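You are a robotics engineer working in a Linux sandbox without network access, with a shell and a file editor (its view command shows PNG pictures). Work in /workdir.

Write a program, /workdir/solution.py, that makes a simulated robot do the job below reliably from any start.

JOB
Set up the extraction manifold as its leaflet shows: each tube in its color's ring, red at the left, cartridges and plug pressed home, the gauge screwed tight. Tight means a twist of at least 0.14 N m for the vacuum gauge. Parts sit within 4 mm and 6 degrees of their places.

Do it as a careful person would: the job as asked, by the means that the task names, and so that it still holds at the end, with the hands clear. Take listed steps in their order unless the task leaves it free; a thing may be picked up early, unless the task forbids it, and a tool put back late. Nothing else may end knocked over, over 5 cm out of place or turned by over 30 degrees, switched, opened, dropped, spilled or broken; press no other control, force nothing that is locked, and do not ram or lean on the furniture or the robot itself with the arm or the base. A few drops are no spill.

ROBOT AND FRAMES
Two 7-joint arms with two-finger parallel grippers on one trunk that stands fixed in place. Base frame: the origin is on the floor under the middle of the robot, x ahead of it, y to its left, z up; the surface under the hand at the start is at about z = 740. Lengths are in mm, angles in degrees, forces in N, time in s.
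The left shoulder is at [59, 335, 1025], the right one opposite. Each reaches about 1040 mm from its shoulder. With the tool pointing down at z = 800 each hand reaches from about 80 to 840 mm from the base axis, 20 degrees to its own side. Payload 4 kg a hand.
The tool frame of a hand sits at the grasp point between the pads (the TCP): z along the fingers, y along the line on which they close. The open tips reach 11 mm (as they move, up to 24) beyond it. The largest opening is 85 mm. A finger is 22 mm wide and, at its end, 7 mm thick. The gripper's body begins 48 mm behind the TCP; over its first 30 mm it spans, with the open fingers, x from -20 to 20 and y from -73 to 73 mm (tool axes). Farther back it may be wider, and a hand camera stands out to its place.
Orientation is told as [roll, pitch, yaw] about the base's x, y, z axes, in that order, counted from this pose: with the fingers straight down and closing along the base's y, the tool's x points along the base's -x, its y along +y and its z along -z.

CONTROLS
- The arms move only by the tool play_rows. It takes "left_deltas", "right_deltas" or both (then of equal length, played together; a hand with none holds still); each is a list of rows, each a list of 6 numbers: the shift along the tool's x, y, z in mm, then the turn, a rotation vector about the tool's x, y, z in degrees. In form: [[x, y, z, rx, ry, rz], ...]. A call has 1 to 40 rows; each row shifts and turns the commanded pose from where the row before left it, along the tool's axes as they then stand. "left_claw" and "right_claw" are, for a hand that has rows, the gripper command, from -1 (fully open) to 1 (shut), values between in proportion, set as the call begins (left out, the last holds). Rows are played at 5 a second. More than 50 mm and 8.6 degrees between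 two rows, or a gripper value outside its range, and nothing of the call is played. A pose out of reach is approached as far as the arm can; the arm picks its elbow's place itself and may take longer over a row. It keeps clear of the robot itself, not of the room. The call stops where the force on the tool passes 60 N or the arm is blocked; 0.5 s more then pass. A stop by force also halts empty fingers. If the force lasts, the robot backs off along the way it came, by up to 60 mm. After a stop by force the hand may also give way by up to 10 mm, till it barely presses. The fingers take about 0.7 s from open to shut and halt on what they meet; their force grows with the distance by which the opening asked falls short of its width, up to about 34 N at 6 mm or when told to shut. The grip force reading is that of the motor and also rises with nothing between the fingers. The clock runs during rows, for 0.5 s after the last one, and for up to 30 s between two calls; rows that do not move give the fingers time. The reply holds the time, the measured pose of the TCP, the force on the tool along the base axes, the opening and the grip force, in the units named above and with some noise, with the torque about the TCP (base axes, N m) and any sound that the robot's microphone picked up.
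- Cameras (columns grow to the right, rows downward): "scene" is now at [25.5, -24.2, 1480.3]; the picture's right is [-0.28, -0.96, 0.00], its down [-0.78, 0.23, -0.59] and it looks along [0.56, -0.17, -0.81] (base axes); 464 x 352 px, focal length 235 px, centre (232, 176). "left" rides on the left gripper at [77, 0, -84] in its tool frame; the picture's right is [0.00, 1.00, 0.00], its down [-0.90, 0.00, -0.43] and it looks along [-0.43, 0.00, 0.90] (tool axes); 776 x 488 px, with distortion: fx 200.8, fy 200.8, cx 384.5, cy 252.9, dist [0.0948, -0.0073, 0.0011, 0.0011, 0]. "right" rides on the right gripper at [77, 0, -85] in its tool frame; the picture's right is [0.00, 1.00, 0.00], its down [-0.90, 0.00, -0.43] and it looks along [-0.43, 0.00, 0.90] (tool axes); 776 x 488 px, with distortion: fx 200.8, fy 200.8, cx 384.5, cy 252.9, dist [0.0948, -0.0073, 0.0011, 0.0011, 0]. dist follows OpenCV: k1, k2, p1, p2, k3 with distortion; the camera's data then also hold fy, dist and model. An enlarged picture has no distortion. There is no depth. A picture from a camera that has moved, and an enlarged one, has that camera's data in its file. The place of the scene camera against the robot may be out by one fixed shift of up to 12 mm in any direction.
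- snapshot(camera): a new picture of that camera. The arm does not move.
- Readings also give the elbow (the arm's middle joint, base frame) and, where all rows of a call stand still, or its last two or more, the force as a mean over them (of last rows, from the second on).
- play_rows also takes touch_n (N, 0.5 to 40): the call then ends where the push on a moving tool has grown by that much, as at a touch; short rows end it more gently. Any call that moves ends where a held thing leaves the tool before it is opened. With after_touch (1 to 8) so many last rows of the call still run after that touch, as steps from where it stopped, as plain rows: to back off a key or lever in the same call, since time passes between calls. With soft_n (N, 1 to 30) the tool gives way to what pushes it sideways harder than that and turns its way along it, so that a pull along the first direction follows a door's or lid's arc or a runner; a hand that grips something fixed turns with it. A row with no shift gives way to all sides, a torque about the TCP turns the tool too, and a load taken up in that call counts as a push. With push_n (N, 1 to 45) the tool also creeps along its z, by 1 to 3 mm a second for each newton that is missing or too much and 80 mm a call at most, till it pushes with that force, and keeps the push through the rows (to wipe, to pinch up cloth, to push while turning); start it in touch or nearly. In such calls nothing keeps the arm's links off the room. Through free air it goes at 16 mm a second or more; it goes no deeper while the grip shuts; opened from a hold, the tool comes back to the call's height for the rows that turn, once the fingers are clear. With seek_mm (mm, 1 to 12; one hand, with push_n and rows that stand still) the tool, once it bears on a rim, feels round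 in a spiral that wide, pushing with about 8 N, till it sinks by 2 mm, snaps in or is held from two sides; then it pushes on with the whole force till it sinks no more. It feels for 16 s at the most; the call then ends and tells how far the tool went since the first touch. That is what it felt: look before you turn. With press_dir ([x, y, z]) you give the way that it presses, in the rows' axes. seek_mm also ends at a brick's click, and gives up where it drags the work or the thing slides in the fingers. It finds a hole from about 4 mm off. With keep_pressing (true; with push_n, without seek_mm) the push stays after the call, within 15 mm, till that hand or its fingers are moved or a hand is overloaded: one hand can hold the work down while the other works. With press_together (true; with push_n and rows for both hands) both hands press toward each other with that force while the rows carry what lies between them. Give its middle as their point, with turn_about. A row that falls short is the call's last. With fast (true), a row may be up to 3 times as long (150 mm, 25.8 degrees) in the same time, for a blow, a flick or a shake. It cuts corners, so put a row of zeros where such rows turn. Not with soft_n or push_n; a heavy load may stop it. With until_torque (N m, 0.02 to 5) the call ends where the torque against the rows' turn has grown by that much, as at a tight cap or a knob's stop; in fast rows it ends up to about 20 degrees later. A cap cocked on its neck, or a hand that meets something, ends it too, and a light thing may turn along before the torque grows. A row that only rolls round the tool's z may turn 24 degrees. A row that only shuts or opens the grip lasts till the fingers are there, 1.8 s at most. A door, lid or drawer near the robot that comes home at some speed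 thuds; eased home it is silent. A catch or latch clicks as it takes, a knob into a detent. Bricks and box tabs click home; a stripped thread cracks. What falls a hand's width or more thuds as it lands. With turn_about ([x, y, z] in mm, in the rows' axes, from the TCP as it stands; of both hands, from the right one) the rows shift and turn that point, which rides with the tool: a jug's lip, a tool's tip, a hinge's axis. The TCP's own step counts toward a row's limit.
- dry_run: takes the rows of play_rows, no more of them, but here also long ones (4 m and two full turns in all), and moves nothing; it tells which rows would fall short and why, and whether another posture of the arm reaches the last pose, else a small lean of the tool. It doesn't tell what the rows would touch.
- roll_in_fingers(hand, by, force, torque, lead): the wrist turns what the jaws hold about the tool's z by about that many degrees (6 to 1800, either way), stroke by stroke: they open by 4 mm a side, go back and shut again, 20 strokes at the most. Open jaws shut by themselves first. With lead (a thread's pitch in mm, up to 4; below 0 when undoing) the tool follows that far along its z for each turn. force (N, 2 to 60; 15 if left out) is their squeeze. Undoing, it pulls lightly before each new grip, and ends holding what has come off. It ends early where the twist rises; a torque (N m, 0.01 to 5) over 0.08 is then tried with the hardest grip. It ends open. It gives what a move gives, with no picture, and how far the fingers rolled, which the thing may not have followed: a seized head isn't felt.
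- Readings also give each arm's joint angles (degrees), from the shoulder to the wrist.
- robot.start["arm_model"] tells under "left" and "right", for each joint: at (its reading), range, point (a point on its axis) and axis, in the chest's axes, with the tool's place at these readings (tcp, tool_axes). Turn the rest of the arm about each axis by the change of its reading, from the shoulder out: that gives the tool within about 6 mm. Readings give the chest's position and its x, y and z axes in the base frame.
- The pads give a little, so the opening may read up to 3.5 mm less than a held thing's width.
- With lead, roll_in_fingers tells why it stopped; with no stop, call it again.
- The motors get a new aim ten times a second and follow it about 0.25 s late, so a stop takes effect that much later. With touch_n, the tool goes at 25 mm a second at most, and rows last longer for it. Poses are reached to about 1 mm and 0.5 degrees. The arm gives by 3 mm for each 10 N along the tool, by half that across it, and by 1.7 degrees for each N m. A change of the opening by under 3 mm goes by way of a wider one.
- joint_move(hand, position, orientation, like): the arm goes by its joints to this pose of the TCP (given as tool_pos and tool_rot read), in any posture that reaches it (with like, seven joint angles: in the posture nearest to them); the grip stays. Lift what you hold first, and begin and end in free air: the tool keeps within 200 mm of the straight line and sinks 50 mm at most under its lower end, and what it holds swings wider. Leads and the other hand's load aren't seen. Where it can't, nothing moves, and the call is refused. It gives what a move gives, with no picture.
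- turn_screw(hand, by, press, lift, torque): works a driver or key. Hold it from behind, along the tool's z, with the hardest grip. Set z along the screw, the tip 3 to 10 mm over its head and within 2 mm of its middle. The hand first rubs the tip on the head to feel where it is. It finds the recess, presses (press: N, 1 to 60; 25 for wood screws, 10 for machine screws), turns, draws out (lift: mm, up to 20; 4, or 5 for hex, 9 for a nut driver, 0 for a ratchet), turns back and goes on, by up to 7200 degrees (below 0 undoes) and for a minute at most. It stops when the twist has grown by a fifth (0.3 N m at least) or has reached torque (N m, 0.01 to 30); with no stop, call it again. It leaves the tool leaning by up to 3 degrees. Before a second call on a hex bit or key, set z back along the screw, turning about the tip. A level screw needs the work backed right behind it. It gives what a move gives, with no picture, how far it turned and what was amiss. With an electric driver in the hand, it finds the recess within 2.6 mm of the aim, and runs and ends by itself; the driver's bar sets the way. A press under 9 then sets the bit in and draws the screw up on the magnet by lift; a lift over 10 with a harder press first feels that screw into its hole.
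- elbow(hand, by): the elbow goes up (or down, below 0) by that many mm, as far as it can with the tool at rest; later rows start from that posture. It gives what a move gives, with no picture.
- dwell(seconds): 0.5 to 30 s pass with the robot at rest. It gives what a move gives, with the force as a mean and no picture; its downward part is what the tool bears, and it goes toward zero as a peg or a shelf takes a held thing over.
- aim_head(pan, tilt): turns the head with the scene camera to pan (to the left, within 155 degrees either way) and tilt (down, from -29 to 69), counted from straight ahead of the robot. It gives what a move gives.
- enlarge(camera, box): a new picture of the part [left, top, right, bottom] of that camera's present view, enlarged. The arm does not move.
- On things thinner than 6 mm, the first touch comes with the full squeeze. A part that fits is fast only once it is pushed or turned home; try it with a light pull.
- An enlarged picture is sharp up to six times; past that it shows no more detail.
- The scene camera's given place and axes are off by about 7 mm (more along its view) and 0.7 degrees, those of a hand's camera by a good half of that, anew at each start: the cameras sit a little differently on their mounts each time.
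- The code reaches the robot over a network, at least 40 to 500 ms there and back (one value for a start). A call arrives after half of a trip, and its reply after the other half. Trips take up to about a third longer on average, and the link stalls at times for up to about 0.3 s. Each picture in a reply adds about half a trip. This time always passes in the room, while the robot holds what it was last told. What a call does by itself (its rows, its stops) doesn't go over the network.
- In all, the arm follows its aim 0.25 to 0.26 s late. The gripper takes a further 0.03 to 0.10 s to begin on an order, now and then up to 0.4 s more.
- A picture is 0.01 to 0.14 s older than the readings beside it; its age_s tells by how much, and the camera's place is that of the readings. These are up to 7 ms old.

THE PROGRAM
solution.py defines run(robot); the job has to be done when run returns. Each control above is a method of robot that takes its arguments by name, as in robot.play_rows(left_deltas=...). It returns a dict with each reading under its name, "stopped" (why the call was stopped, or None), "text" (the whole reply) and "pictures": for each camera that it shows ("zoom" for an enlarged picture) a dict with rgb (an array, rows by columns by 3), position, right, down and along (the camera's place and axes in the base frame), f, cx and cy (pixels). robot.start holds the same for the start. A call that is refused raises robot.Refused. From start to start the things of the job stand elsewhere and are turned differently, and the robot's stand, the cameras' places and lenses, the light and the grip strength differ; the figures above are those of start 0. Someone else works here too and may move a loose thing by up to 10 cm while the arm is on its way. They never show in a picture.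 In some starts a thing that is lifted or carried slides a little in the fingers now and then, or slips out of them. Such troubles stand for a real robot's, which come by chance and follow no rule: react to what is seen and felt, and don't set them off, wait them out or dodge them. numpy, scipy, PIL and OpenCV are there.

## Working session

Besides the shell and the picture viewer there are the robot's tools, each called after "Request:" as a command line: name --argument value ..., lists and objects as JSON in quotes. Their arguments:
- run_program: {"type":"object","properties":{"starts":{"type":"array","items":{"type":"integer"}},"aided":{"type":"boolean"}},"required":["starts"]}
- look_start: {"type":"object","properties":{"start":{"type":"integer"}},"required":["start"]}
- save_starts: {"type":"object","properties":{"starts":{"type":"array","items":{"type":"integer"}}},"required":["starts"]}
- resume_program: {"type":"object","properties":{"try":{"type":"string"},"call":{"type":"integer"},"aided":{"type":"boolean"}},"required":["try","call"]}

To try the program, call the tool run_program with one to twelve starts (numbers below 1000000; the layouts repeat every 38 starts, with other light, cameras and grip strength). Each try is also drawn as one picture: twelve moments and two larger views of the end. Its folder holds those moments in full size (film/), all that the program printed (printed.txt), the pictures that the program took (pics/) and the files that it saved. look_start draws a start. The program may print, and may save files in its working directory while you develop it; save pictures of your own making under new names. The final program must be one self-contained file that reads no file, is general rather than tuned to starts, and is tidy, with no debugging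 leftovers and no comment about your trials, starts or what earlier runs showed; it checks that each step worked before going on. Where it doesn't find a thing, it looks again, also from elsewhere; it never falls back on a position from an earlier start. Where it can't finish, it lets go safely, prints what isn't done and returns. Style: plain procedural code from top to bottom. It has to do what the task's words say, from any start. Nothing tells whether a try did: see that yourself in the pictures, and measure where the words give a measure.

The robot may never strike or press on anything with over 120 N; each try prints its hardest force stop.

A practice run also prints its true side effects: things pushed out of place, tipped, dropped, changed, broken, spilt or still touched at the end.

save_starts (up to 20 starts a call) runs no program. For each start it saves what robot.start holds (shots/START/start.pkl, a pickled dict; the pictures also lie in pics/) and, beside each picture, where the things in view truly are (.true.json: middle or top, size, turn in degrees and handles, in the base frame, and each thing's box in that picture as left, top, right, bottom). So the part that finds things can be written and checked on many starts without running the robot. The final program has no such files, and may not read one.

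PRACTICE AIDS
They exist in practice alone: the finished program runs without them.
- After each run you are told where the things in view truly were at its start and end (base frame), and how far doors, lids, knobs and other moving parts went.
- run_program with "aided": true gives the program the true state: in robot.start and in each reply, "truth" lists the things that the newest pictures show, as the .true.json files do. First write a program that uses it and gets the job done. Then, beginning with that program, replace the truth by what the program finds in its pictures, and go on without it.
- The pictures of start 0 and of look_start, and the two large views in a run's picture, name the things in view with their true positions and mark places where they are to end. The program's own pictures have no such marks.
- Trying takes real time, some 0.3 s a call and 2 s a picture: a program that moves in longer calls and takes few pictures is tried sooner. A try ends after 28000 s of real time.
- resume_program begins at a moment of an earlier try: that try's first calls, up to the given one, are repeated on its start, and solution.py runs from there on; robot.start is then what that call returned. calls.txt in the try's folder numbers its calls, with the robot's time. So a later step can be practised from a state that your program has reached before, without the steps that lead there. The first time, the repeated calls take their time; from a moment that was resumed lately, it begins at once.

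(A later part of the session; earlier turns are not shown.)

```bash
cd /workdir; wc -l src/*; cat src/10_head.py src/20_models.py
```

```text
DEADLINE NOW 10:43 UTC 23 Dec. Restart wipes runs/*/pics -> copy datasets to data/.
Commanded pose persists between calls (track it; stiction +-0.8 mm). Vertical tool reach: ~700 mm horizontal from shoulder (57,+-334) -> tilted grips needed. joint_move may be Refused.
Exp (dev/xlib.py, x1, x2; start 7): rack by post (tip 22 below post top) works, 1.1 N, seats at z=14. tube bottom seats z=18. lid origin seats z=77 (1.9 N), port top 131.
cartridge: flange grip works, first contact 2 mm in port, 'heard: snap' at ~10 N, seated bottom z=120.5; flange slides at ~17 N with 20 N grip.
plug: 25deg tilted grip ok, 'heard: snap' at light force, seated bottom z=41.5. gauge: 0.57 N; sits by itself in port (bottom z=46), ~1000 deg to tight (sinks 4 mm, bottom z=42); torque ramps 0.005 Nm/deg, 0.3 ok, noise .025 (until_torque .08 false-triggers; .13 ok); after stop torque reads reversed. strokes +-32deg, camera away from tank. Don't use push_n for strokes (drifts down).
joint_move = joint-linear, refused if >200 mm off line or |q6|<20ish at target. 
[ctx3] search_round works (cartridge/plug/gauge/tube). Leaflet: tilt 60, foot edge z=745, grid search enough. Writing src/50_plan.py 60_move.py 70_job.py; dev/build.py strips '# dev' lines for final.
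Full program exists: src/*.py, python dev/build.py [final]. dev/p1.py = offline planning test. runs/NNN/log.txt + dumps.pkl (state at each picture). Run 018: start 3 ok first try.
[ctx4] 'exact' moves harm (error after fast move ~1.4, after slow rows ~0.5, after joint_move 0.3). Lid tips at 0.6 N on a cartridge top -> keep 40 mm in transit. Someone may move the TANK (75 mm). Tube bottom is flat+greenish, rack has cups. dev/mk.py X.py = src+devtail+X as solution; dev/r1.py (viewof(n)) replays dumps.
  101 src/10_head.py
  245 src/20_models.py
  415 src/30_vision.py
   79 src/40_arm.py
  242 src/50_plan.py
  158 src/60_move.py
  382 src/70_job.py
 1622 total
"""Sets up the solid phase extraction manifold as its leaflet shows.

Order of work: the rack into the tank (red ring away from the valve block), the four tubes, the lid,
the four cartridges, the vent plug in the rear port, the vacuum gauge in the front port.
Things are found by fitting outline models to the hand cameras' pictures. Grips and paths are
chosen against a model of the arms and the bench. Lengths are in mm, poses are 4 x 4 matrices.
"""
import functools
import itertools
import time  # dev

import cv2
import numpy as np
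from scipy.ndimage import map_coordinates
from scipy.spatial.transform import Rotation

TABLE = 740.0
HANDS = ("left", "right")
UP = np.array([0.0, 0.0, 1.0])
FINGERS_DOWN = np.diag([-1.0, 1.0, -1.0, 1.0])

state = {}      # the robot, its newest readings, its arms and cameras, what it holds and what is done
things = {}     # name -> pose


class Setback(Exception):
    """A step did not work out; it may be tried again."""


# ---------------------------------------------------------------- poses

def shift(x=0.0, y=0.0, z=0.0):
    x, y, z = np.broadcast_arrays(x, y, z)
    pose = np.tile(np.eye(4), x.shape + (1, 1))
    pose[..., :3, 3] = np.stack([x, y, z], -1)
    return pose


def turn(axis, degrees):
    angle = np.radians(np.asarray(degrees, float))
    i, j = {"x": (1, 2), "y": (2, 0), "z": (0, 1)}[axis]
    pose = np.tile(np.eye(4), angle.shape + (1, 1))
    pose[..., i, i] = pose[..., j, j] = np.cos(angle)
    pose[..., j, i] = np.sin(angle)
    pose[..., i, j] = -np.sin(angle)
    return pose


def nudge(step):
    """The pose of a shift (mm) and a rotation vector (degrees)."""
    pose = shift(*step[:3])
    pose[:3, :3] = cv2.Rodrigues(np.radians(np.array(step[3:6], float)))[0]
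    return pose


def step_between(a, b):
    change = inverse(a) @ b
    return np.r_[change[:3, 3], Rotation.from_matrix(change[:3, :3]).as_rotvec(degrees=True)]


def carry(pose, points):
    return np.asarray(points, float) @ np.swapaxes(pose[..., :3, :3], -1, -2) + pose[..., None, :3, 3]


def spot(pose, x=0.0, y=0.0, z=0.0):
    return pose[..., :3, :3] @ np.array([x, y, z]) + pose[..., :3, 3]


def norm(v):
    return np.linalg.norm(v, axis=-1)


def unit(v):
    return v / (norm(v)[..., None] + 1e-9)


def dot(a, b):
    return (a * b).sum(-1)


def yaw_of(pose):
    return np.degrees(np.arctan2(pose[1, 0], pose[0, 0]))


def tilt_of(pose):
    return np.degrees(np.arccos(np.clip(pose[..., 2, 2], -1, 1)))


def along(origin, axis):
    """A pose with this origin and z axis whose y axis is level."""
    heading = np.degrees(np.arctan2(axis[..., 1], axis[..., 0]))
    tilt = np.degrees(np.arccos(np.clip(axis[..., 2], -1, 1)))
    return shift(*np.moveaxis(origin, -1, 0)) @ turn("z", heading) @ turn("y", tilt)


def grid(*axes):
    return np.array(list(itertools.product(*axes)), float).T


def inverse(pose):
    return np.linalg.inv(pose)


# ---------------------------------------------------------------- the things

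HUES = {"red": (190, 50, 45), "yellow": (200, 160, 50), "green": (50, 130, 70), "blue": (50, 80, 160),
        "teal": (40, 100, 125), "purple": (110, 70, 150)}
SHADES = [*HUES, "light", "dark", "glass"]
RING_COLOURS = ("red", "yellow", "green", "blue")
ROW = (-57.0, -19.0, 19.0, 57.0)        # rings of the rack and ports of the lid, along their length
PLUG_PORT, GAUGE_PORT = (134.0, 26.0), (134.0, -26.0)
WIDE_SOCKETS = [(x, y) for x in (-24.2, 21.8) for y in (-92.4, -48.4, -4.4, 39.6)]
SMALL_SOCKETS = [(-24.2, 89.5), (24.8, 89.5)]


def samples(shade, x, y, z, radius, angle, spun=1, upright=0, out=(1, 0), face=(0, 0), back=(0, 0), limit=0.1):
    """Points of an outline at which a shade falls off towards `out`, one row each.

    A point lies at `radius` and `angle` from (x, y, z); a spun one counts its angle from the viewer's side.
    Directions are (radial, axial). A point shows when `face` looks at the viewer and `back` does not.
    """
    limit = limit if any(face) else -1
    columns = (x, y, z, radius, np.radians(angle), spun, upright, *out, *face, *back, limit, SHADES.index(shade))
    return np.stack(np.broadcast_arrays(*columns), -1).reshape(-1, len(columns)).astype(float)


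def circle(shade, radius, z, at=(0, 0), count=16, face=(0, 1), **sides):
    return samples(shade, *at, z, radius, (np.arange(count) + 0.5) * 360 / count, face=face, **sides)


def flanks(shade, radius, low, high, at=(0, 0), count=4, **sides):
    heights = low + (high - low) * (np.arange(count) + 0.5) / count
    return samples(shade, *at, heights, radius, np.array([[-90], [90]]), upright=1, **sides)


def corner(shade, radius, z, end, at=(0, 0), count=16):
    """The edge of a cylinder's upper (1) or lower (-1) end, where it stands against the background."""
    return np.vstack([circle(shade, radius, z, at, count, out=(1, end), face=face, back=back, limit=0)
                      for face, back in (((0, end), (1, 0)), ((1, 0), (0, end)))])


def band(shade, radius, low, high, count):
    rims = [circle(shade, radius, z, count=20, out=(0, end), face=(1, 0)) for z, end in ((low, -1), (high, 1))]
    return np.vstack([flanks(shade, radius, low, high, count=count), *rims])


def frame(shade, x0, x1, half, z, sides="ends long", step=14, **facing):
    """The edges of a level rectangle."""
    rows = []
    facing = {"face": (0, 1), "spun": 0} | facing
    if "long" in sides:
        xs = np.arange(x0 + 5, x1 - 4, step)
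        rows += [samples(shade, xs, sign * half, z, 0, 90 * sign, **facing) for sign in (-1, 1)]
    ys = np.linspace(5 - half, half - 5, int(2 * half / step) + 2)
    rows += [samples(shade, x, ys, z, 0, angle, **facing)
             for x, angle, side in ((x0, 180, "first"), (x1, 0, "last")) if side in sides or "ends" in sides]
    return np.vstack(rows)


def block(x0, x1, half, low, high, y=0.0):
    """A solid: its middle (x, y), its bottom and top, its half lengths and the radius that rounds it."""
    return [(x0 + x1) / 2, y, low, high, (x1 - x0) / 2, half, 0]


def drum(radius, low, high, at=(0, 0)):
    return [*at, low, high, 0, 0, radius]


def tank_kind(*rim):
    return {
        "outline": np.vstack([
            *rim, frame("dark", 112, 154, 40, 35.4, "long last", 9, back=(1, 0)),
            frame("teal", -103.5, 157.7, 42.7, 4.7, face=(1, 0), out=(1, -1), limit=0),
            *[circle("yellow", 9.5, 48.5, port, back=(1, 0)) for port in (PLUG_PORT, GAUGE_PORT)],
            *[circle("yellow", 3.6, 46.8, port, out=(-1, 0)) for port in (PLUG_PORT, GAUGE_PORT)]]),
        "marks": [("yellow", 6, (*port, 48)) for port in (PLUG_PORT, GAUGE_PORT)], "clear": 0.8,
        "solids": np.array([
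            block(-104, 158, 43, 0, 12), block(100, 154, 40, 0, 40), block(154, 176, 5, 21, 33),
            block(-100, 100, 2.5, 0, 97, 34.5), block(-100, 100, 2.5, 0, 97, -34.5), block(-100, -95, 37, 0, 97),
            block(95, 100, 37, 0, 97), drum(9, 40, 49, PLUG_PORT), drum(9, 40, 49, GAUGE_PORT)])}


def tube_kind(colour, x, *foot):
    return {
        "outline": np.vstack([band(colour, 7.9, 52.6, 69.6, 6), flanks("dark", 8, 8, 48, count=3),
                              corner("dark", 8, 75.5, 1, count=8), *foot]),
        "marks": [(colour, 6, 61, 6, 6)], "clear": 0.62, "solids": np.array([drum(8, 0, 75)]), "length": 75,
        "holds": [(45, 75, 8)], "base": "rack", "seats": [(x, 0, 4)], "mouth": 41, "slack": 3, "rise": 115}


TUBE_FOOT = [flanks("glass", 7.9, 0, 36, count=5), corner("glass", 7.9, 0, -1, count=32)]

# outline, marks: what a thing looks like, and the patches by which it is first noticed
# clear:          the share of the outline that a clear picture bears out
# length, holds:  round parts only; their origin is the lower end, and they may be held at (bottom, top, radius)
# base, seats:    the thing it goes into, and where
# mouth, slack:   how far above its seat it enters, and how far above it a stop still counts as home
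# rise:           from what height above its seat it is clear of its neighbours
KINDS = {
    "leaflet": {"solids": np.array([block(-120, 310, 480, -300, 2, -270)])},
    "tank": tank_kind(frame("dark", -99, 99, 36, 96.2), frame("dark", -95.1, 95.1, 32.1, 96.2, out=(-1, 0))),
    "covered tank": tank_kind(),
    "holder": {
        "outline": np.vstack([*[circle("light", 14.1, 30.7, at, 12) for at in WIDE_SOCKETS],
                              *[circle("light", 10, 18.6, at, 12) for at in SMALL_SOCKETS],
                              frame("dark", -45, 45, 113.2, 1.6)]),
        "marks": [("dark", 5, (*at, 30)) for at in WIDE_SOCKETS] + [("dark", 5, (*at, 18)) for at in SMALL_SOCKETS],
        "clear": 0.67,
        "solids": np.array([block(-44, 44, 112, 0, 5), *[drum(14, 5, 32, at) for at in WIDE_SOCKETS],
                            *[drum(10, 5, 20, at) for at in SMALL_SOCKETS]])},
    "rack": {
        "outline": np.vstack([circle(colour, radius, 45.9, (x, 0), out=(out, 0))
                              for colour, x in zip(RING_COLOURS, ROW) for radius, out in ((15.3, 1), (11, -1))]),
        "marks": [(colour, 11, (x, 0, 46)) for colour, x in zip(RING_COLOURS, ROW)], "clear": 0.9,
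        "solids": np.array([block(-92, 92, 29, 0, 4), block(-81, 81, 22, 0, 46),
                            block(-86, -80, 12, 0, 80), block(80, 86, 12, 0, 80)]),
        "base": "tank", "seats": [(0, 0, 14)], "mouth": 83, "slack": 5, "rise": 115},
    "lid": {
        "outline": np.vstack([
            *[part for x in ROW for part in (corner("teal", 7, 52.2, 1, (x, 0)), corner("teal", 6.5, 42.7, -1, (x, 0)),
                                             flanks("teal", 6.5, 43, 52, (x, 0), 1))],
            frame("light", -99.8, 99.8, 36.8, 26.8, back=(1, 0)),
            frame("light", -99.8, 99.8, 36.8, 20.5, face=(1, 0), out=(1, -1), limit=0)]),
        "marks": [("teal", 5, (x, 0, 49)) for x in ROW[:2]], "clear": 0.83,
        "solids": np.array([block(-95, 95, 32, 0, 20), block(-100, 100, 37, 20, 27.5), block(-82, 82, 13, 27.5, 42),
                            *[drum(7.5, 42, 54, (x, 0)) for x in ROW]]),
        "base": "tank", "seats": [(0, 0, 77)], "mouth": 20, "slack": 6, "rise": 55},
    **{f"{colour} tube": tube_kind(colour, x) for colour, x in zip(RING_COLOURS, ROW)},
    **{f"held {colour} tube": tube_kind(colour, x, *TUBE_FOOT) for colour, x in zip(RING_COLOURS, ROW)},
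    "cartridge": {
        "outline": np.vstack([
            band("purple", 7.5, 49.4, 54.4, 3), flanks("light", 7.2, 14, 70, count=8), corner("light", 11, 74.7, 1),
            circle("light", 11, 74.7, limit=0.5), circle("light", 6.4, 74.7, count=12, out=(-1, 0), limit=0.5),
            flanks("light", 1.9, 1, 9, count=3), corner("light", 1.2, 0, -1, count=6)]),
        "marks": [("purple", 4, 52, 6.5, 8)], "clear": 0.55,
        "solids": np.array([drum(2, 0, 10), drum(7.8, 10, 72.5), drum(11, 72.5, 75)]), "length": 75,
        "holds": [(14, 72.5, 7.8), (72.5, 75, 11)],
        "base": "lid", "seats": [(x, 0, 43.5) for x in ROW], "mouth": 10.5, "slack": 1.5, "rise": 110},
    "plug": {
        "outline": np.vstack([flanks("red", 7.4, 10, 25), corner("red", 7.5, 26.9, 1), corner("red", 7, 7.9, -1),
                              flanks("red", 3.8, 1, 6, count=3, face=(0, -1), limit=-0.4)]),
        "marks": [("red", 6, 18, 0, 6)], "clear": 0.72,
        "solids": np.array([drum(4, 0, 9), drum(8, 9, 29)]), "length": 29, "holds": [(9, 28, 8)],
        "base": "tank", "seats": [(*PLUG_PORT, 41.5)], "mouth": 7.5, "slack": 1.5, "rise": 60},
    "gauge": {
        "outline": np.vstack([
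            circle("light", 18.3, 35.3, count=24, limit=0.2), flanks("dark", 20.2, 20, 34),
            corner("dark", 20.3, 35.3, 1, count=24), corner("dark", 19.6, 17.8, -1, count=24),
            flanks("yellow", 3.7, 1, 8, count=3, face=(0, -1), limit=-0.4),
            flanks("yellow", 7, 10, 16, count=3, face=(0, -1), limit=-0.3)]),
        "marks": [("light", 11, 36, 0, 14), ("dark", 12, 27, 0, 8), ("yellow", 5, 9, 0, 7)], "clear": 0.72,
        "solids": np.array([drum(4, 0, 9), drum(8, 9, 18), drum(20, 18, 36)]), "length": 36,
        "holds": [(18, 36, 20)],
        "base": "tank", "seats": [(*GAUGE_PORT, 46.5)], "mouth": 4, "slack": 1.8, "rise": 60},
}
SPINS = turn("z", np.arange(0, 360, 15))
LARGE = ("tank", "holder", "rack", "lid")
ROUND = (*[colour + " tube" for colour in RING_COLOURS], *[f"cartridge {k}" for k in (1, 2, 3, 4)], "plug", "gauge")


def kind_of(name):
    if name == "tank" and is_placed("lid"):
        return "covered tank"
    return name.rstrip(" 1234")


def is_placed(name):
    return name in state["placed"]


def under_lid(name):
    return is_placed("lid") and is_placed(name) and (name == "rack" or "tube" in name)


def middle(kind, pose):
    """The middle of the well-seen end of a round part, or the origin of a large thing."""
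    return spot(pose, z=KINDS[kind].get("length", 0) * 0.68)


def lowest_point(kind, poses):
    """The height of a round part's lowest point."""
    solids, rise = KINDS[kind]["solids"], poses[..., 2, 2, None]
    ends = np.minimum(solids[:, 2] * rise, solids[:, 3] * rise) - solids[:, 6] * np.sqrt(1 - np.minimum(rise ** 2, 1))
    return poses[..., 2, 3] + ends.min(-1)


def hulls(kind):
    """For each solid of a thing, points whose hull it is."""
    ring = np.c_[np.cos(np.arange(8) * np.pi / 4), np.sin(np.arange(8) * np.pi / 4)]
    return [np.array([(*((x, y) + np.sign(way.round(3)) * (half_x, half_y) + way * radius), z)
                      for way in ring for z in (low, high)])
            for x, y, low, high, half_x, half_y, radius in KINDS[kind]["solids"]]


def spine(kind):
    """Balls (x, y, z, radius) along the axis of a round part."""
    return np.array([(0, 0, z, radius) for *_, low, high, _, _, radius in KINDS[kind]["solids"]
                     for z in np.arange(low + 1, high, 4)])


def gap_to(solids, points):
    """How far points are from the nearest of some solids."""
    flat = np.maximum(np.abs(points[..., None, :2] - solids[:, :2]) - solids[:, 4:6], 0)
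    side = np.hypot(flat[..., 0], flat[..., 1]) - solids[:, 6]
    rise = np.maximum(solids[:, 2] - points[..., None, 2], points[..., None, 2] - solids[:, 3])
    return (np.hypot(np.maximum(side, 0), np.maximum(rise, 0)) + np.minimum(np.maximum(side, rise), 0)).min(-1)


def clearance(poses, balls, without=(), most=25.0):
    """For each pose, the least gap between balls (x, y, z, radius) that ride on it and the known things."""
    points = carry(poses, balls[..., :3])
    radii = np.broadcast_to(balls[..., 3], points.shape[:-1])
    gaps = np.full(radii.shape, most)
    for name, pose in things.items():
        if name not in without and name != state["held"]:
            corners = np.vstack(hulls(kind_of(name)))
            local = carry(inverse(pose), points)
            near = np.maximum(corners.min(0) - local, local - corners.max(0)).max(-1) < radii + most
            gaps[near] = np.minimum(gaps[near], gap_to(KINDS[kind_of(name)]["solids"], local[near]) - radii[near])
    return gaps.min(-1)


def spun(kind, poses):
    """The poses, each followed by those that the thing's symmetry makes the same."""
    turns = {"rack": SPINS[:1], "lid": SPINS[::12]}.get(kind, SPINS)
    return (np.reshape(poses, (-1, 1, 4, 4)) @ turns).reshape(-1, 4, 4)


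def free_seats(name):
    """The seats that other things have left for this one, with all its spins."""
    kind = kind_of(name)
    seats = things[KINDS[kind]["base"]] @ shift(*np.transpose(KINDS[kind]["seats"]))
    taken = [spot(things[other]) for other in state["placed"] if other != name and kind_of(other) == kind]
    return spun(kind, [seat for seat in seats if all(norm(spot(seat) - at) > 15 for at in taken)])


def seat_under(name, pose):
    """The seat in which a thing sits if it has this pose, or None."""
    kind, base = kind_of(name), KINDS[kind_of(name)].get("base")
    if base in things and (base == "tank" or is_placed(base)):
        for seat in free_seats(name):
            x, y, z = middle(kind, pose) - middle(kind, seat)
            straight = tilt_of(pose) < 9 if name in ROUND else norm(step_between(seat, pose)[3:]) < 4
            if np.hypot(x, y) < 5.5 and -8 < z < 3.2 and straight:
                return seat
    return None
```

```bash
cd /workdir; cat src/30_vision.py
```

```text
# ---------------------------------------------------------------- seeing

FLAT = np.array([50, 50, 0.05, 0.02, 0.02, 20])     # the freedom of a thing that stays at its height and tilt
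LOOSE = np.array([50, 50, 50, 30, 30, 30])


def shade_maps(rgb):
    """One map for each shade, white-balanced on the greys, scaled so that a clear edge is a step of about 1."""
    image = cv2.GaussianBlur(rgb.astype(np.float32), (0, 0), 0.8) + 10
    for spread in (0.3, 0.12):
        tints = (image / image.mean(2, keepdims=True))[::4, ::4]
        greys = tints[np.ptp(tints, axis=2) < spread]
        if len(greys) > 100:
            image /= np.median(greys, axis=0)
    light = image.mean(2)
    chroma = (image - light[..., None]) / (light[..., None] + 25)
    maps = []
    for rgb in HUES.values():
        hue = unit(np.array(rgb) - np.mean(rgb))
        maps.append(np.maximum(chroma @ hue - 1.5 * np.abs(chroma @ np.cross(hue, unit(np.ones(3)))), 0) / 0.15)
    glass = cv2.GaussianBlur(chroma[..., 1] - chroma[..., 0], (0, 0), 1.0) / 0.04
    return np.array([*maps, np.log(light) / 0.2, -np.log(light) / 0.2, glass], np.float32)


def new_view(hand, picture):
    camera = shift(*picture["position"])
    camera[:3, :3] = Rotation.from_matrix(np.array([picture[k] for k in ("right", "down", "along")]).T).as_matrix()
    return {"hand": hand, "camera": camera, "f": picture["f"], "centre": np.array([picture["cx"], picture["cy"]]) - 0.5,
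            "maps": shade_maps(picture["rgb"]), "hidden": np.zeros(picture["rgb"].shape[:2], np.uint8), "spots": {}}


def camera_of(view):
    return view["camera"] @ state["mount"][view["hand"]]


def project(view, points):
    """Pixels of points, their depth, and whether they are in the picture."""
    local = (points - spot(camera_of(view))) @ camera_of(view)[:3, :3]
    depth = np.maximum(local[..., 2], 1)
    pixels = local[..., :2] / depth[..., None] * view["f"] + view["centre"]
    inside = (depth > 30) & (pixels > 3).all(-1) & (pixels < np.array(view["maps"].shape[:0:-1]) - 4).all(-1)
    return pixels, depth, inside


def covered(view, bodies):
    """The view without what lies behind these convex bodies, each given by its points."""
    hidden = view["hidden"].copy()
    for points in bodies:
        cv2.fillConvexPoly(hidden, cv2.convexHull(project(view, points)[0].clip(-5000, 5000).astype(np.int32)), 1)
    return view | {"hidden": cv2.dilate(hidden, np.ones((7, 7), np.uint8))}


def trace(outline, pose, view):
    """An outline as a view would show it: points, pixels, pixel normals, pixels per mm, and two masks."""
    x, y, z, radius, angle, spun, upright = outline.T[:7]
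    eye = spot(inverse(pose) @ camera_of(view))[..., None, :]
    angle = angle + spun * np.arctan2(eye[..., 1] - y, eye[..., 0] - x)
    radial = np.stack([np.cos(angle), np.sin(angle), 0 * angle], -1)
    local = outline[:, :3] + radius[:, None] * radial
    out, face, back = (outline[:, k, None] * radial + outline[:, k + 1, None] * UP for k in (7, 9, 11))
    sight = unit(eye - local)
    across = np.cross(np.where(upright[:, None] > 0, UP, np.cross(UP, radial)), sight)
    facing = (dot(face, sight) > outline[:, 13]) & (dot(back, sight) <= 0) & (norm(across) > 0.3)
    across = across * np.sign(dot(across, out))[..., None] @ np.swapaxes(pose[..., :3, :3], -1, -2)
    points = carry(pose, local)
    pixels, depth, inside = project(view, points)
    column, row = np.moveaxis((pixels * inside[..., None]).astype(int), -1, 0)
    shown = facing & inside & (view["hidden"][row, column] == 0)
    return points, pixels, unit(across @ camera_of(view)[:3, :2]), view["f"] / depth, facing, shown


def rough_match(outline, poses, view, reach=2.5):
    """For each pose, the share of the outline that lies within `reach` of a fitting edge, and the share in view."""
    _, pixels, normals, scale, facing, shown = trace(outline, poses, view)
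    ends = np.rint(pixels + np.multiply.outer([-reach, reach], normals * scale[..., None])).astype(int)
    height, width = view["maps"].shape[1:]
    rows, columns = ends[..., 1].clip(0, height - 1), ends[..., 0].clip(0, width - 1)
    inner, outer = view["maps"][outline[:, 14].astype(int), rows, columns]
    count = np.maximum(facing.sum(-1), 1)
    return (np.clip(inner - outer, -0.5, 1) * shown).sum(-1) / count, shown.sum(-1) / count


def find_edges(outline, pose, view, reach):
    """The edges of the picture that lie within `reach` mm of an outline."""
    points, pixels, normals, scale, facing, shown = trace(outline, pose, view)
    pixels, normals, shade = pixels[shown], normals[shown], outline[shown, 14]
    span = np.maximum(reach * scale[shown], 2.5)
    offsets = span[:, None] * np.linspace(-1, 1, 21)

    def level(gap):
        at = pixels[:, None] + (offsets + gap)[..., None] * normals[:, None]
        return map_coordinates(view["maps"], [shade[:, None] + 0 * offsets, at[..., 1], at[..., 0]],
                               order=1, mode="nearest")

    gap = np.clip(0.5 * scale[shown], 1.2, 2.5)[:, None]
    fall = level(-gap) - level(gap)
    crests = fall[:, 1:-1] * (fall[:, 1:-1] >= np.maximum(fall[:, :-2], fall[:, 2:]))
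    best = (np.sqrt(np.maximum(crests, 0)) * np.exp(-0.7 * np.linspace(-0.9, 0.9, 19) ** 2)).argmax(1) + 1
    before, peak, after = (fall[np.arange(len(best)), best + k] for k in (-1, 0, 1))
    fine = np.clip(0.5 * (before - after) / np.minimum(before - 2 * peak + after, -1e-6), -1, 1)
    offset = (best + fine - 10) / 10 * span
    weight = np.clip(peak / 0.6, 0, 1) * (peak >= np.maximum(before, after))
    return {"local": carry(inverse(pose), points[shown]), "pixels": pixels + offset[:, None] * normals,
            "normals": normals, "weight": weight, "share": shown.sum() / max(facing.sum(), 1),
            "hits": weight * np.exp(-(offset / np.maximum(scale[shown], 1.0) / 1.2) ** 2)}


def match(kind, pose, views):
    """How well the views bear out this pose (about 1 for a clear sight), and in how many views' worth the thing is."""
    edges = [find_edges(KINDS[kind]["outline"], pose, view, 2.0) for view in views]
    hits = sum(e["share"] * e["hits"].mean() for e in edges if e["share"])
    seen = sum(e["share"] for e in edges)
    return hits / max(seen, 0.3) / KINDS[kind]["clear"], seen


def edge_equations(edges, pose, pivot, view, reach):
    """Weighted pixel errors of the edges, and how they change as the thing moves about `pivot` or the camera moves."""
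    camera = camera_of(view)
    points = carry(pose, edges["local"])
    pixels, depth, _ = project(view, points)
    error = dot(edges["pixels"] - pixels, edges["normals"])
    slant = -dot(edges["normals"], pixels - view["centre"]) / view["f"]
    pull = np.c_[edges["normals"], slant] * (view["f"] / depth)[:, None] @ camera[:3, :3].T
    noise = np.maximum(0.25 * view["f"] / depth, 0.5)
    weight = edges["weight"] / noise / np.sqrt(1 + (error / (0.8 * reach * noise)) ** 2) ** 1.5
    by_thing, by_camera = (np.c_[pull @ axes[:3, :3], np.radians(np.cross(points - spot(axes), pull)) @ axes[:3, :3]]
                           for axes in (pivot, camera))
    return error * weight, by_thing * weight[:, None], -by_camera * weight[:, None]


def fit(kind, pose, views, freedom, reaches=(4, 2.5, 1.5, 1), pivot=None):
    """Moves a pose onto the views' edges. `freedom` is the doubt in mm and degrees along and about a pivot's axes."""
    pivot = shift(*middle(kind, pose)) if pivot is None else pivot
    rest, step = inverse(pivot) @ pose, np.zeros(6)
    stiffness = np.diag(1 / np.square(freedom))
    for reach in reaches:
        found = [(find_edges(KINDS[kind]["outline"], pose, view, reach), view) for view in views]
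        for _ in range(3):
            parts = [edge_equations(e, pose, pivot @ shift(*step[:3]), view, reach) for e, view in found]
            errors, slopes = (np.concatenate([part[k] for part in parts]) for k in (0, 1))
            step += np.linalg.solve(slopes.T @ slopes + stiffness, slopes.T @ errors - stiffness @ step)
            pose = pivot @ nudge(step) @ rest
    return pose


def spot_map(view, shade, size):
    """How much each pixel looks like the middle of a patch of this shade and size."""
    if (shade, size) not in view["spots"]:
        sigma = size * view["f"] / (spot(view["camera"])[2] - TABLE - 20)
        image = cv2.resize(view["maps"][SHADES.index(shade)], None, fx=0.5, fy=0.5, interpolation=cv2.INTER_AREA)
        view["spots"][shade, size] = (cv2.GaussianBlur(image, (0, 0), sigma / 2)
                                      - cv2.GaussianBlur(image, (0, 0), sigma * 1.2))
    return view["spots"][shade, size]


def spot_rays(view, shade, size, most):
    """The rays to the strongest patches on the bench, each scaled to fall by 1."""
    image = spot_map(view, shade, size)
    rows, columns = np.nonzero((image >= cv2.dilate(image, np.ones((7, 7)))) & (image > 0.05))
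    pixels = np.c_[columns, rows][np.argsort(-image[rows, columns])] * 2 + 0.5
    rays = np.c_[(pixels - view["centre"]) / view["f"], np.ones(len(pixels))] @ camera_of(view)[:3, :3].T
    rays = rays[rays[:, 2] < -0.2]
    rays = rays / -rays[:, 2:]
    eye = spot(camera_of(view))
    return rays[on_bench(eye + rays * (eye[2] - TABLE - 40))][:most]


def on_bench(points):
    ahead = carry(inverse(things["leaflet"]), points)
    before_leaflet = (ahead[..., 2] > 2) | (ahead[..., 1] > 210)
    return (points[..., 0] > 220) & (np.abs(points[..., 1] + 80) < 620) & before_leaflet


def distinct(poses, scores, most, apart):
    """Numbers of the best poses, no two of which put the origin and the tips of their axes within `apart`."""
    tips = carry(poses, np.vstack([np.zeros(3), 50 * np.eye(3)]))
    picked, scores = [], scores.copy()
    while len(picked) < most and len(scores) and scores.max() > 0:
        picked.append(scores.argmax())
        scores[norm(tips - tips[picked[-1]]).max(1) < apart] = 0
    return picked


def search_flat(kind, view, freedom):
    """The best pose in one view for a thing that stands on the table, and how well it matches."""
    outline, eye = KINDS[kind]["outline"], spot(camera_of(view))
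    poses = []
    for shade, size, anchor in KINDS[kind]["marks"]:
        points = eye + spot_rays(view, shade, size, 7) * (eye[2] - TABLE - anchor[2])
        poses.append(shift(*points.T)[:, None] @ turn("z", np.arange(0, 360, 3)) @ shift(*-np.array(anchor)))
    poses = np.concatenate(poses).reshape(-1, 4, 4)
    poses = poses[np.argsort(-rough_match(outline[::5], poses, view, 3.5)[0])[:300]]
    fits = [fit(kind, pose, [view], freedom, (6, 4, 2.5, 1.5))
            for pose in poses[distinct(poses, rough_match(outline, poses, view, 3.0)[0], 4, 8)]]
    scores = [np.prod(match(kind, pose, [view])) for pose in fits]
    return (fits[np.argmax(scores)], max(scores)) if fits else (None, 0)


def search_large(kind, views, freedom=FLAT):
    """The pose on the table that most views agree on, and those views, each with the pose that it shows."""
    found = [(*search_flat(kind, view, freedom), view) for view in views]
    found = [item for item in found if item[1] > 0.3]
    if not found:
        return None, []
    support = [own + sum(score for other, score, _ in found if norm(spot(other) - spot(pose)) < 25)
               for pose, own, _ in found]
    best, agreeing = found[np.argmax(support)][0], []
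    for pose, _, view in found:
        pose = pose @ turn("z", 180 * (kind == "lid" and pose[:3, 0] @ best[:3, 0] < 0))
        if norm(spot(pose) - spot(best)) < 25 and pose[:3, 0] @ best[:3, 0] > 0.99:
            agreeing.append((view, pose))
    return shift(*spot(best)[:2], TABLE) @ turn("z", yaw_of(best)), agreeing


def resting_guesses(kind, view):
    """The likeliest poses on the table for each patch that may belong to a round part: (score, pose, ray)."""
    tilt, heading = np.concatenate([grid([tilt], np.arange(0, 360, step)) for tilt, step in (
        (0, 360), (14, 60), (32, 24), (52, 15), (70, 12), (88, 8), (105, 15), (180, 360))], 1)
    attitudes = turn("z", heading) @ turn("y", tilt)
    axes, eye = attitudes[:, :3, 2], spot(camera_of(view))
    guesses = []
    for shade, size, height, radius, most in KINDS[kind]["marks"]:
        for ray in spot_rays(view, shade, size, most):
            marks = axes * height + radius * unit(axes * (axes @ ray)[:, None] - ray)
            falls = eye[2] - TABLE + lowest_point(kind, attitudes) - marks[:, 2]
            poses = shift(*(eye + falls[:, None] * ray - marks).T) @ attitudes
            scores = rough_match(KINDS[kind]["outline"][::2], poses, view, 2.5)[0]
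            guesses += [(scores[k], poses[k], ray) for k in distinct(poses, scores, 3, 30)]
    return guesses


def search_round(kind, views):
    """Poses of a round part in any attitude that the views agree on, the best first."""
    guesses = sorted((guess for view in views for guess in resting_guesses(kind, view)), key=lambda g: -g[0])[:90]
    if not guesses:
        return []
    lifts = np.arange(0, 50, 3.5)
    poses = np.array([shift(*np.outer(-ray, lifts)) @ pose for _, pose, ray in guesses])
    hits, seen = np.sum([rough_match(KINDS[kind]["outline"], poses, view, 3.0) for view in views], axis=0)
    poses, scores = poses.reshape(-1, 4, 4), (hits / (seen + 0.7) - lifts / 1000).ravel()
    fits = []
    for pose in poses[distinct(poses, scores, 24, 14)]:
        near = [view for view in views if project(view, middle(kind, pose))[2]]
        pose = fit(kind, pose, near, LOOSE, (4, 2.5, 1.5)) if near else pose
        score, seen = match(kind, pose, near)
        if lowest_point(kind, pose) > TABLE - 3 and seen > 1.2 and on_bench(middle(kind, pose)):
            fits.append((score * seen / (seen + 0.3) - 0.1 * (tilt_of(pose) > 120) + 0.1 * in_socket(pose), pose))
    log("search", kind, [(round(float(score), 2), middle(kind, pose).round().tolist()) for score, pose in sorted(fits, key=lambda item: -item[0])[:6]])  # dev
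    return [pose for score, pose in sorted(fits, key=lambda item: -item[0]) if score > 0.55]


def in_socket(pose):
    foot = carry(inverse(things.get("holder", np.eye(4))), [spot(pose)])[0]
    return tilt_of(pose) < 10 and norm(foot - np.c_[WIDE_SOCKETS, np.full(8, 5)]).min() < 5


def search_leaflet(views):
    """The leaflet leans back behind the work: first its foot, then its sides."""
    x, yaw = grid(np.arange(650, 950, 2.5), np.arange(-10, 10.1, 0.7))
    poses = shift(x, -150, TABLE + 4.5) @ turn("z", yaw) @ turn("y", -60)
    scores = sum(rough_match(frame("light", 0, 0, 260, 0, "first", 12), poses, view)[0] for view in views)
    if scores.max() > 1:
        poses = poses[scores.argmax()] @ shift(y=np.arange(-250, 300, 2))
        scores = sum(rough_match(frame("light", 0, 200, 210, 0, "long", 10), poses, view)[0] for view in views)
        things["leaflet"] = poses[scores.argmax() if scores.max() > 0.7 else -1]


def calibrate(views):
    """Finds the large things in every view, fits their places and the cameras' mounts together, and says if it could."""
    poses, sightings = {}, []
    for kind in LARGE:
        best, agreeing = search_large(kind, views, FLAT + [0, 0, 8, 0.5, 0.5, 0])
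        for view, pose in agreeing:
            poses[kind] = best
            sightings.append((kind, view, find_edges(KINDS[kind]["outline"], pose, view, 1.5)))
    names = [*HANDS, *poses]
    stiffness = np.diag(1 / np.r_[np.tile([6, 6, 6, 0.6, 0.6, 0.6], 2), np.tile(FLAT, len(poses))] ** 2)
    for reach in (30, 10, 3, 1.5, 1.5, 1, 1):
        if reach < 3:
            sightings = [(kind, view, find_edges(KINDS[kind]["outline"], poses[kind], view, reach))
                         for kind, view, _ in sightings]
        normal, gain = stiffness.copy(), np.zeros(len(stiffness))
        gain[:12] = -stiffness[:12, :12] @ np.concatenate([step_between(np.eye(4), state["mount"][h]) for h in HANDS])
        for kind, view, edges in sightings:
            errors, by_thing, by_camera = edge_equations(edges, poses[kind], poses[kind], view, reach)
            slopes = np.zeros((len(errors), len(names), 6))
            slopes[:, names.index(kind)], slopes[:, names.index(view["hand"])] = by_thing, by_camera
            slopes = slopes.reshape(len(errors), len(gain))
            normal += slopes.T @ slopes
            gain += slopes.T @ errors
        for name, step in zip(names, np.linalg.solve(normal, gain).reshape(-1, 6)):
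            if name in HANDS:
                state["mount"][name] = state["mount"][name] @ nudge(step)
            else:
                poses[name] = poses[name] @ shift(*step[:2]) @ turn("z", step[5])
    things.update(poses)
    return len(poses) > 1


def relocate(name, pose):
    """Notes a thing's new pose; what has been put into it goes along."""
    change = pose @ inverse(things.get(name, pose))
    things[name] = pose
    for other in state["placed"]:
        if KINDS[kind_of(other)]["base"] == name:
            relocate(other, change @ things[other])


def settled(kind, pose):
    """A round part's pose with its y axis level; one that stands on a flat end stands straight."""
    axis = pose[:3, 2]
    if kind != "cartridge" and abs(axis[2]) > np.cos(np.radians(6)):
        axis = UP * np.sign(axis[2])
    return along(middle(kind, pose), axis) @ shift(*-middle(kind, np.eye(4)))


def unplace(name):
    """Notes that a thing, and so all that was put into it, is no longer in its seat."""
    if is_placed(name):
        state["placed"].remove(name)
        for other in [other for other in state["placed"] if KINDS[kind_of(other)]["base"] == name]:
            unplace(other)


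def find_again(name, views):
    """The pose of a thing near where it was, or of a large one anywhere on the table; None if no view shows it."""
    kind = kind_of(name)
    freedoms = [LOOSE] if name in ROUND else [FLAT] if name in ("tank", "holder") else [FLAT, LOOSE]
    poses = [fit(kind, things[name], views, freedom) for freedom in freedoms if name in things]
    if name in LARGE and all(match(kind, pose, views)[0] < 0.8 for pose in poses):
        elsewhere = search_large(kind, views)[0]
        poses += [] if elsewhere is None else [fit(kind, elsewhere, views, FLAT)]
    scores = [match(kind, pose, views) for pose in poses]
    log("refresh", name, np.round(scores, 2).tolist())  # dev
    if not poses:
        return None
    best = np.argmax([score - 0.08 * (tilt_of(pose) > 0.2) for (score, _), pose in zip(scores, poses)])
    least = (0.45, 0.5) if name in LARGE or is_placed(name) else (0.65, 1.2)
    return poses[best] if np.all(np.greater(scores[best], least)) else None


def refresh(views):
    """Brings every thing, and whether it is in its seat, up to date. Returns the things that no view shows."""
    wanted = [name for name in LARGE + ROUND if name != state["held"] and not under_lid(name)]
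    for name in wanted:
        pose = find_again(name, views)
        if pose is not None: log("   ", spot(pose), "tilt %.1f" % tilt_of(pose), spot(pose) - spot(things.get(name, pose)), is_placed(name), seat_under(name, pose) is not None)  # dev
        if pose is None or seat_under(name, pose) is None:
            unplace(name)
        if pose is None:
            things.pop(name, None)
        elif name in LARGE or not is_placed(name):
            relocate(name, pose if name in LARGE else settled(kind_of(name), pose))
            note_if_seated(name)
    for kind, names in itertools.groupby([name for name in wanted if name in ROUND and name not in things], kind_of):
        names = list(names)
        for pose in search_round(kind, views):
            if names and clearance(pose, np.r_[middle(kind, np.eye(4)), 0][None]) > (1 if kind == "plug" else 3):
                things[names[0]] = settled(kind, pose)
                note_if_seated(names.pop(0))
    return [name for name in wanted if name not in things]


def note_if_seated(name):
    if not is_placed(name) and seat_under(name, things[name]) is not None:
        state["placed"].append(name)


def track(name, view):
    """Fits a thing anew to one close view and returns how far it has moved. One that is gone must be searched for."""
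    kind = kind_of(name)
    riders = [other for other in state["placed"] if other not in (name, "rack") and not under_lid(other)]
    view = covered(view, [carry(things[other], hull) for other in riders for hull in hulls(kind_of(other))
                          if name in LARGE])
    pose = fit(kind, things[name], [view], np.array([4, 4, 0.1, 0.05, 0.05, 4]))
    score, seen = match(kind, pose, [view])
    moved = norm(middle(kind, pose) - middle(kind, things[name]))
    log("track", name, "%.2f %.2f" % (score, seen), middle(kind, pose) - middle(kind, things[name]), view["number"])  # dev
    note_fit(view, name, pose)  # dev
    if score > 0.62:
        relocate(name, pose)
        return moved
    if name in state["doubted"] and (seen < 0.3 or score > 0.4):
        return 0
    state["doubted"].add(name)
    raise lost(f"the {name} is not where it was")


def lost(reason):
    state["stale"] = True
    return Setback(reason)


def track_held(view, tool):
    """Measures how the held thing sits in the fingers and returns how far its ends have slid; None if not seen."""
    kind = "held " * ("tube" in state["held"]) + kind_of(state["held"])
    outline, before, pads = KINDS[kind]["outline"], tool @ state["grip"], tool @ shift(z=15)
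    x, z, pitch = grid(np.arange(-14, 15, 2), np.arange(-18, 22, 3), np.arange(-36, 37, 3))
    poses = pads @ shift(x, 0, z) @ turn("y", pitch) @ inverse(pads) @ before
    scores = rough_match(outline[::2], poses, view, 1.5)[0] - (abs(x) + abs(z)) / 400
    guesses = [np.argmax(scores - 9 * (abs(pitch - near) > 5)) for near in range(-36, 37, 9)]
    fits = [fit(kind, pose, [view], np.array([2, 0.3, 2, 0.3, 3, 0.3]), (2.5, 1.5, 1, 1), pads)
            for pose in (before, *poses[guesses])]
    ends = np.vstack(hulls(kind))
    slides = np.array([norm(carry(pose, ends) - carry(before, ends)).max() for pose in fits])
    evidence = np.array([(find_edges(outline, pose, view, 2.0)["hits"] - 0.2).sum() for pose in fits])
    best = np.argmax(evidence - np.minimum(slides / 2, 3) - slides / 15)
    log("held", kind, "%.2f" % match(kind, fits[best], [view])[0], evidence.round().astype(int), best, step_between(pads, fits[best] @ inverse(before) @ pads), view["number"])  # dev
    note_fit(view, state["held"], fits[best])  # dev
    if match(kind, fits[best], [view])[0] < 0.4:
        return None
    state["grip"] = inverse(tool) @ fits[best]
    return slides[best]
```

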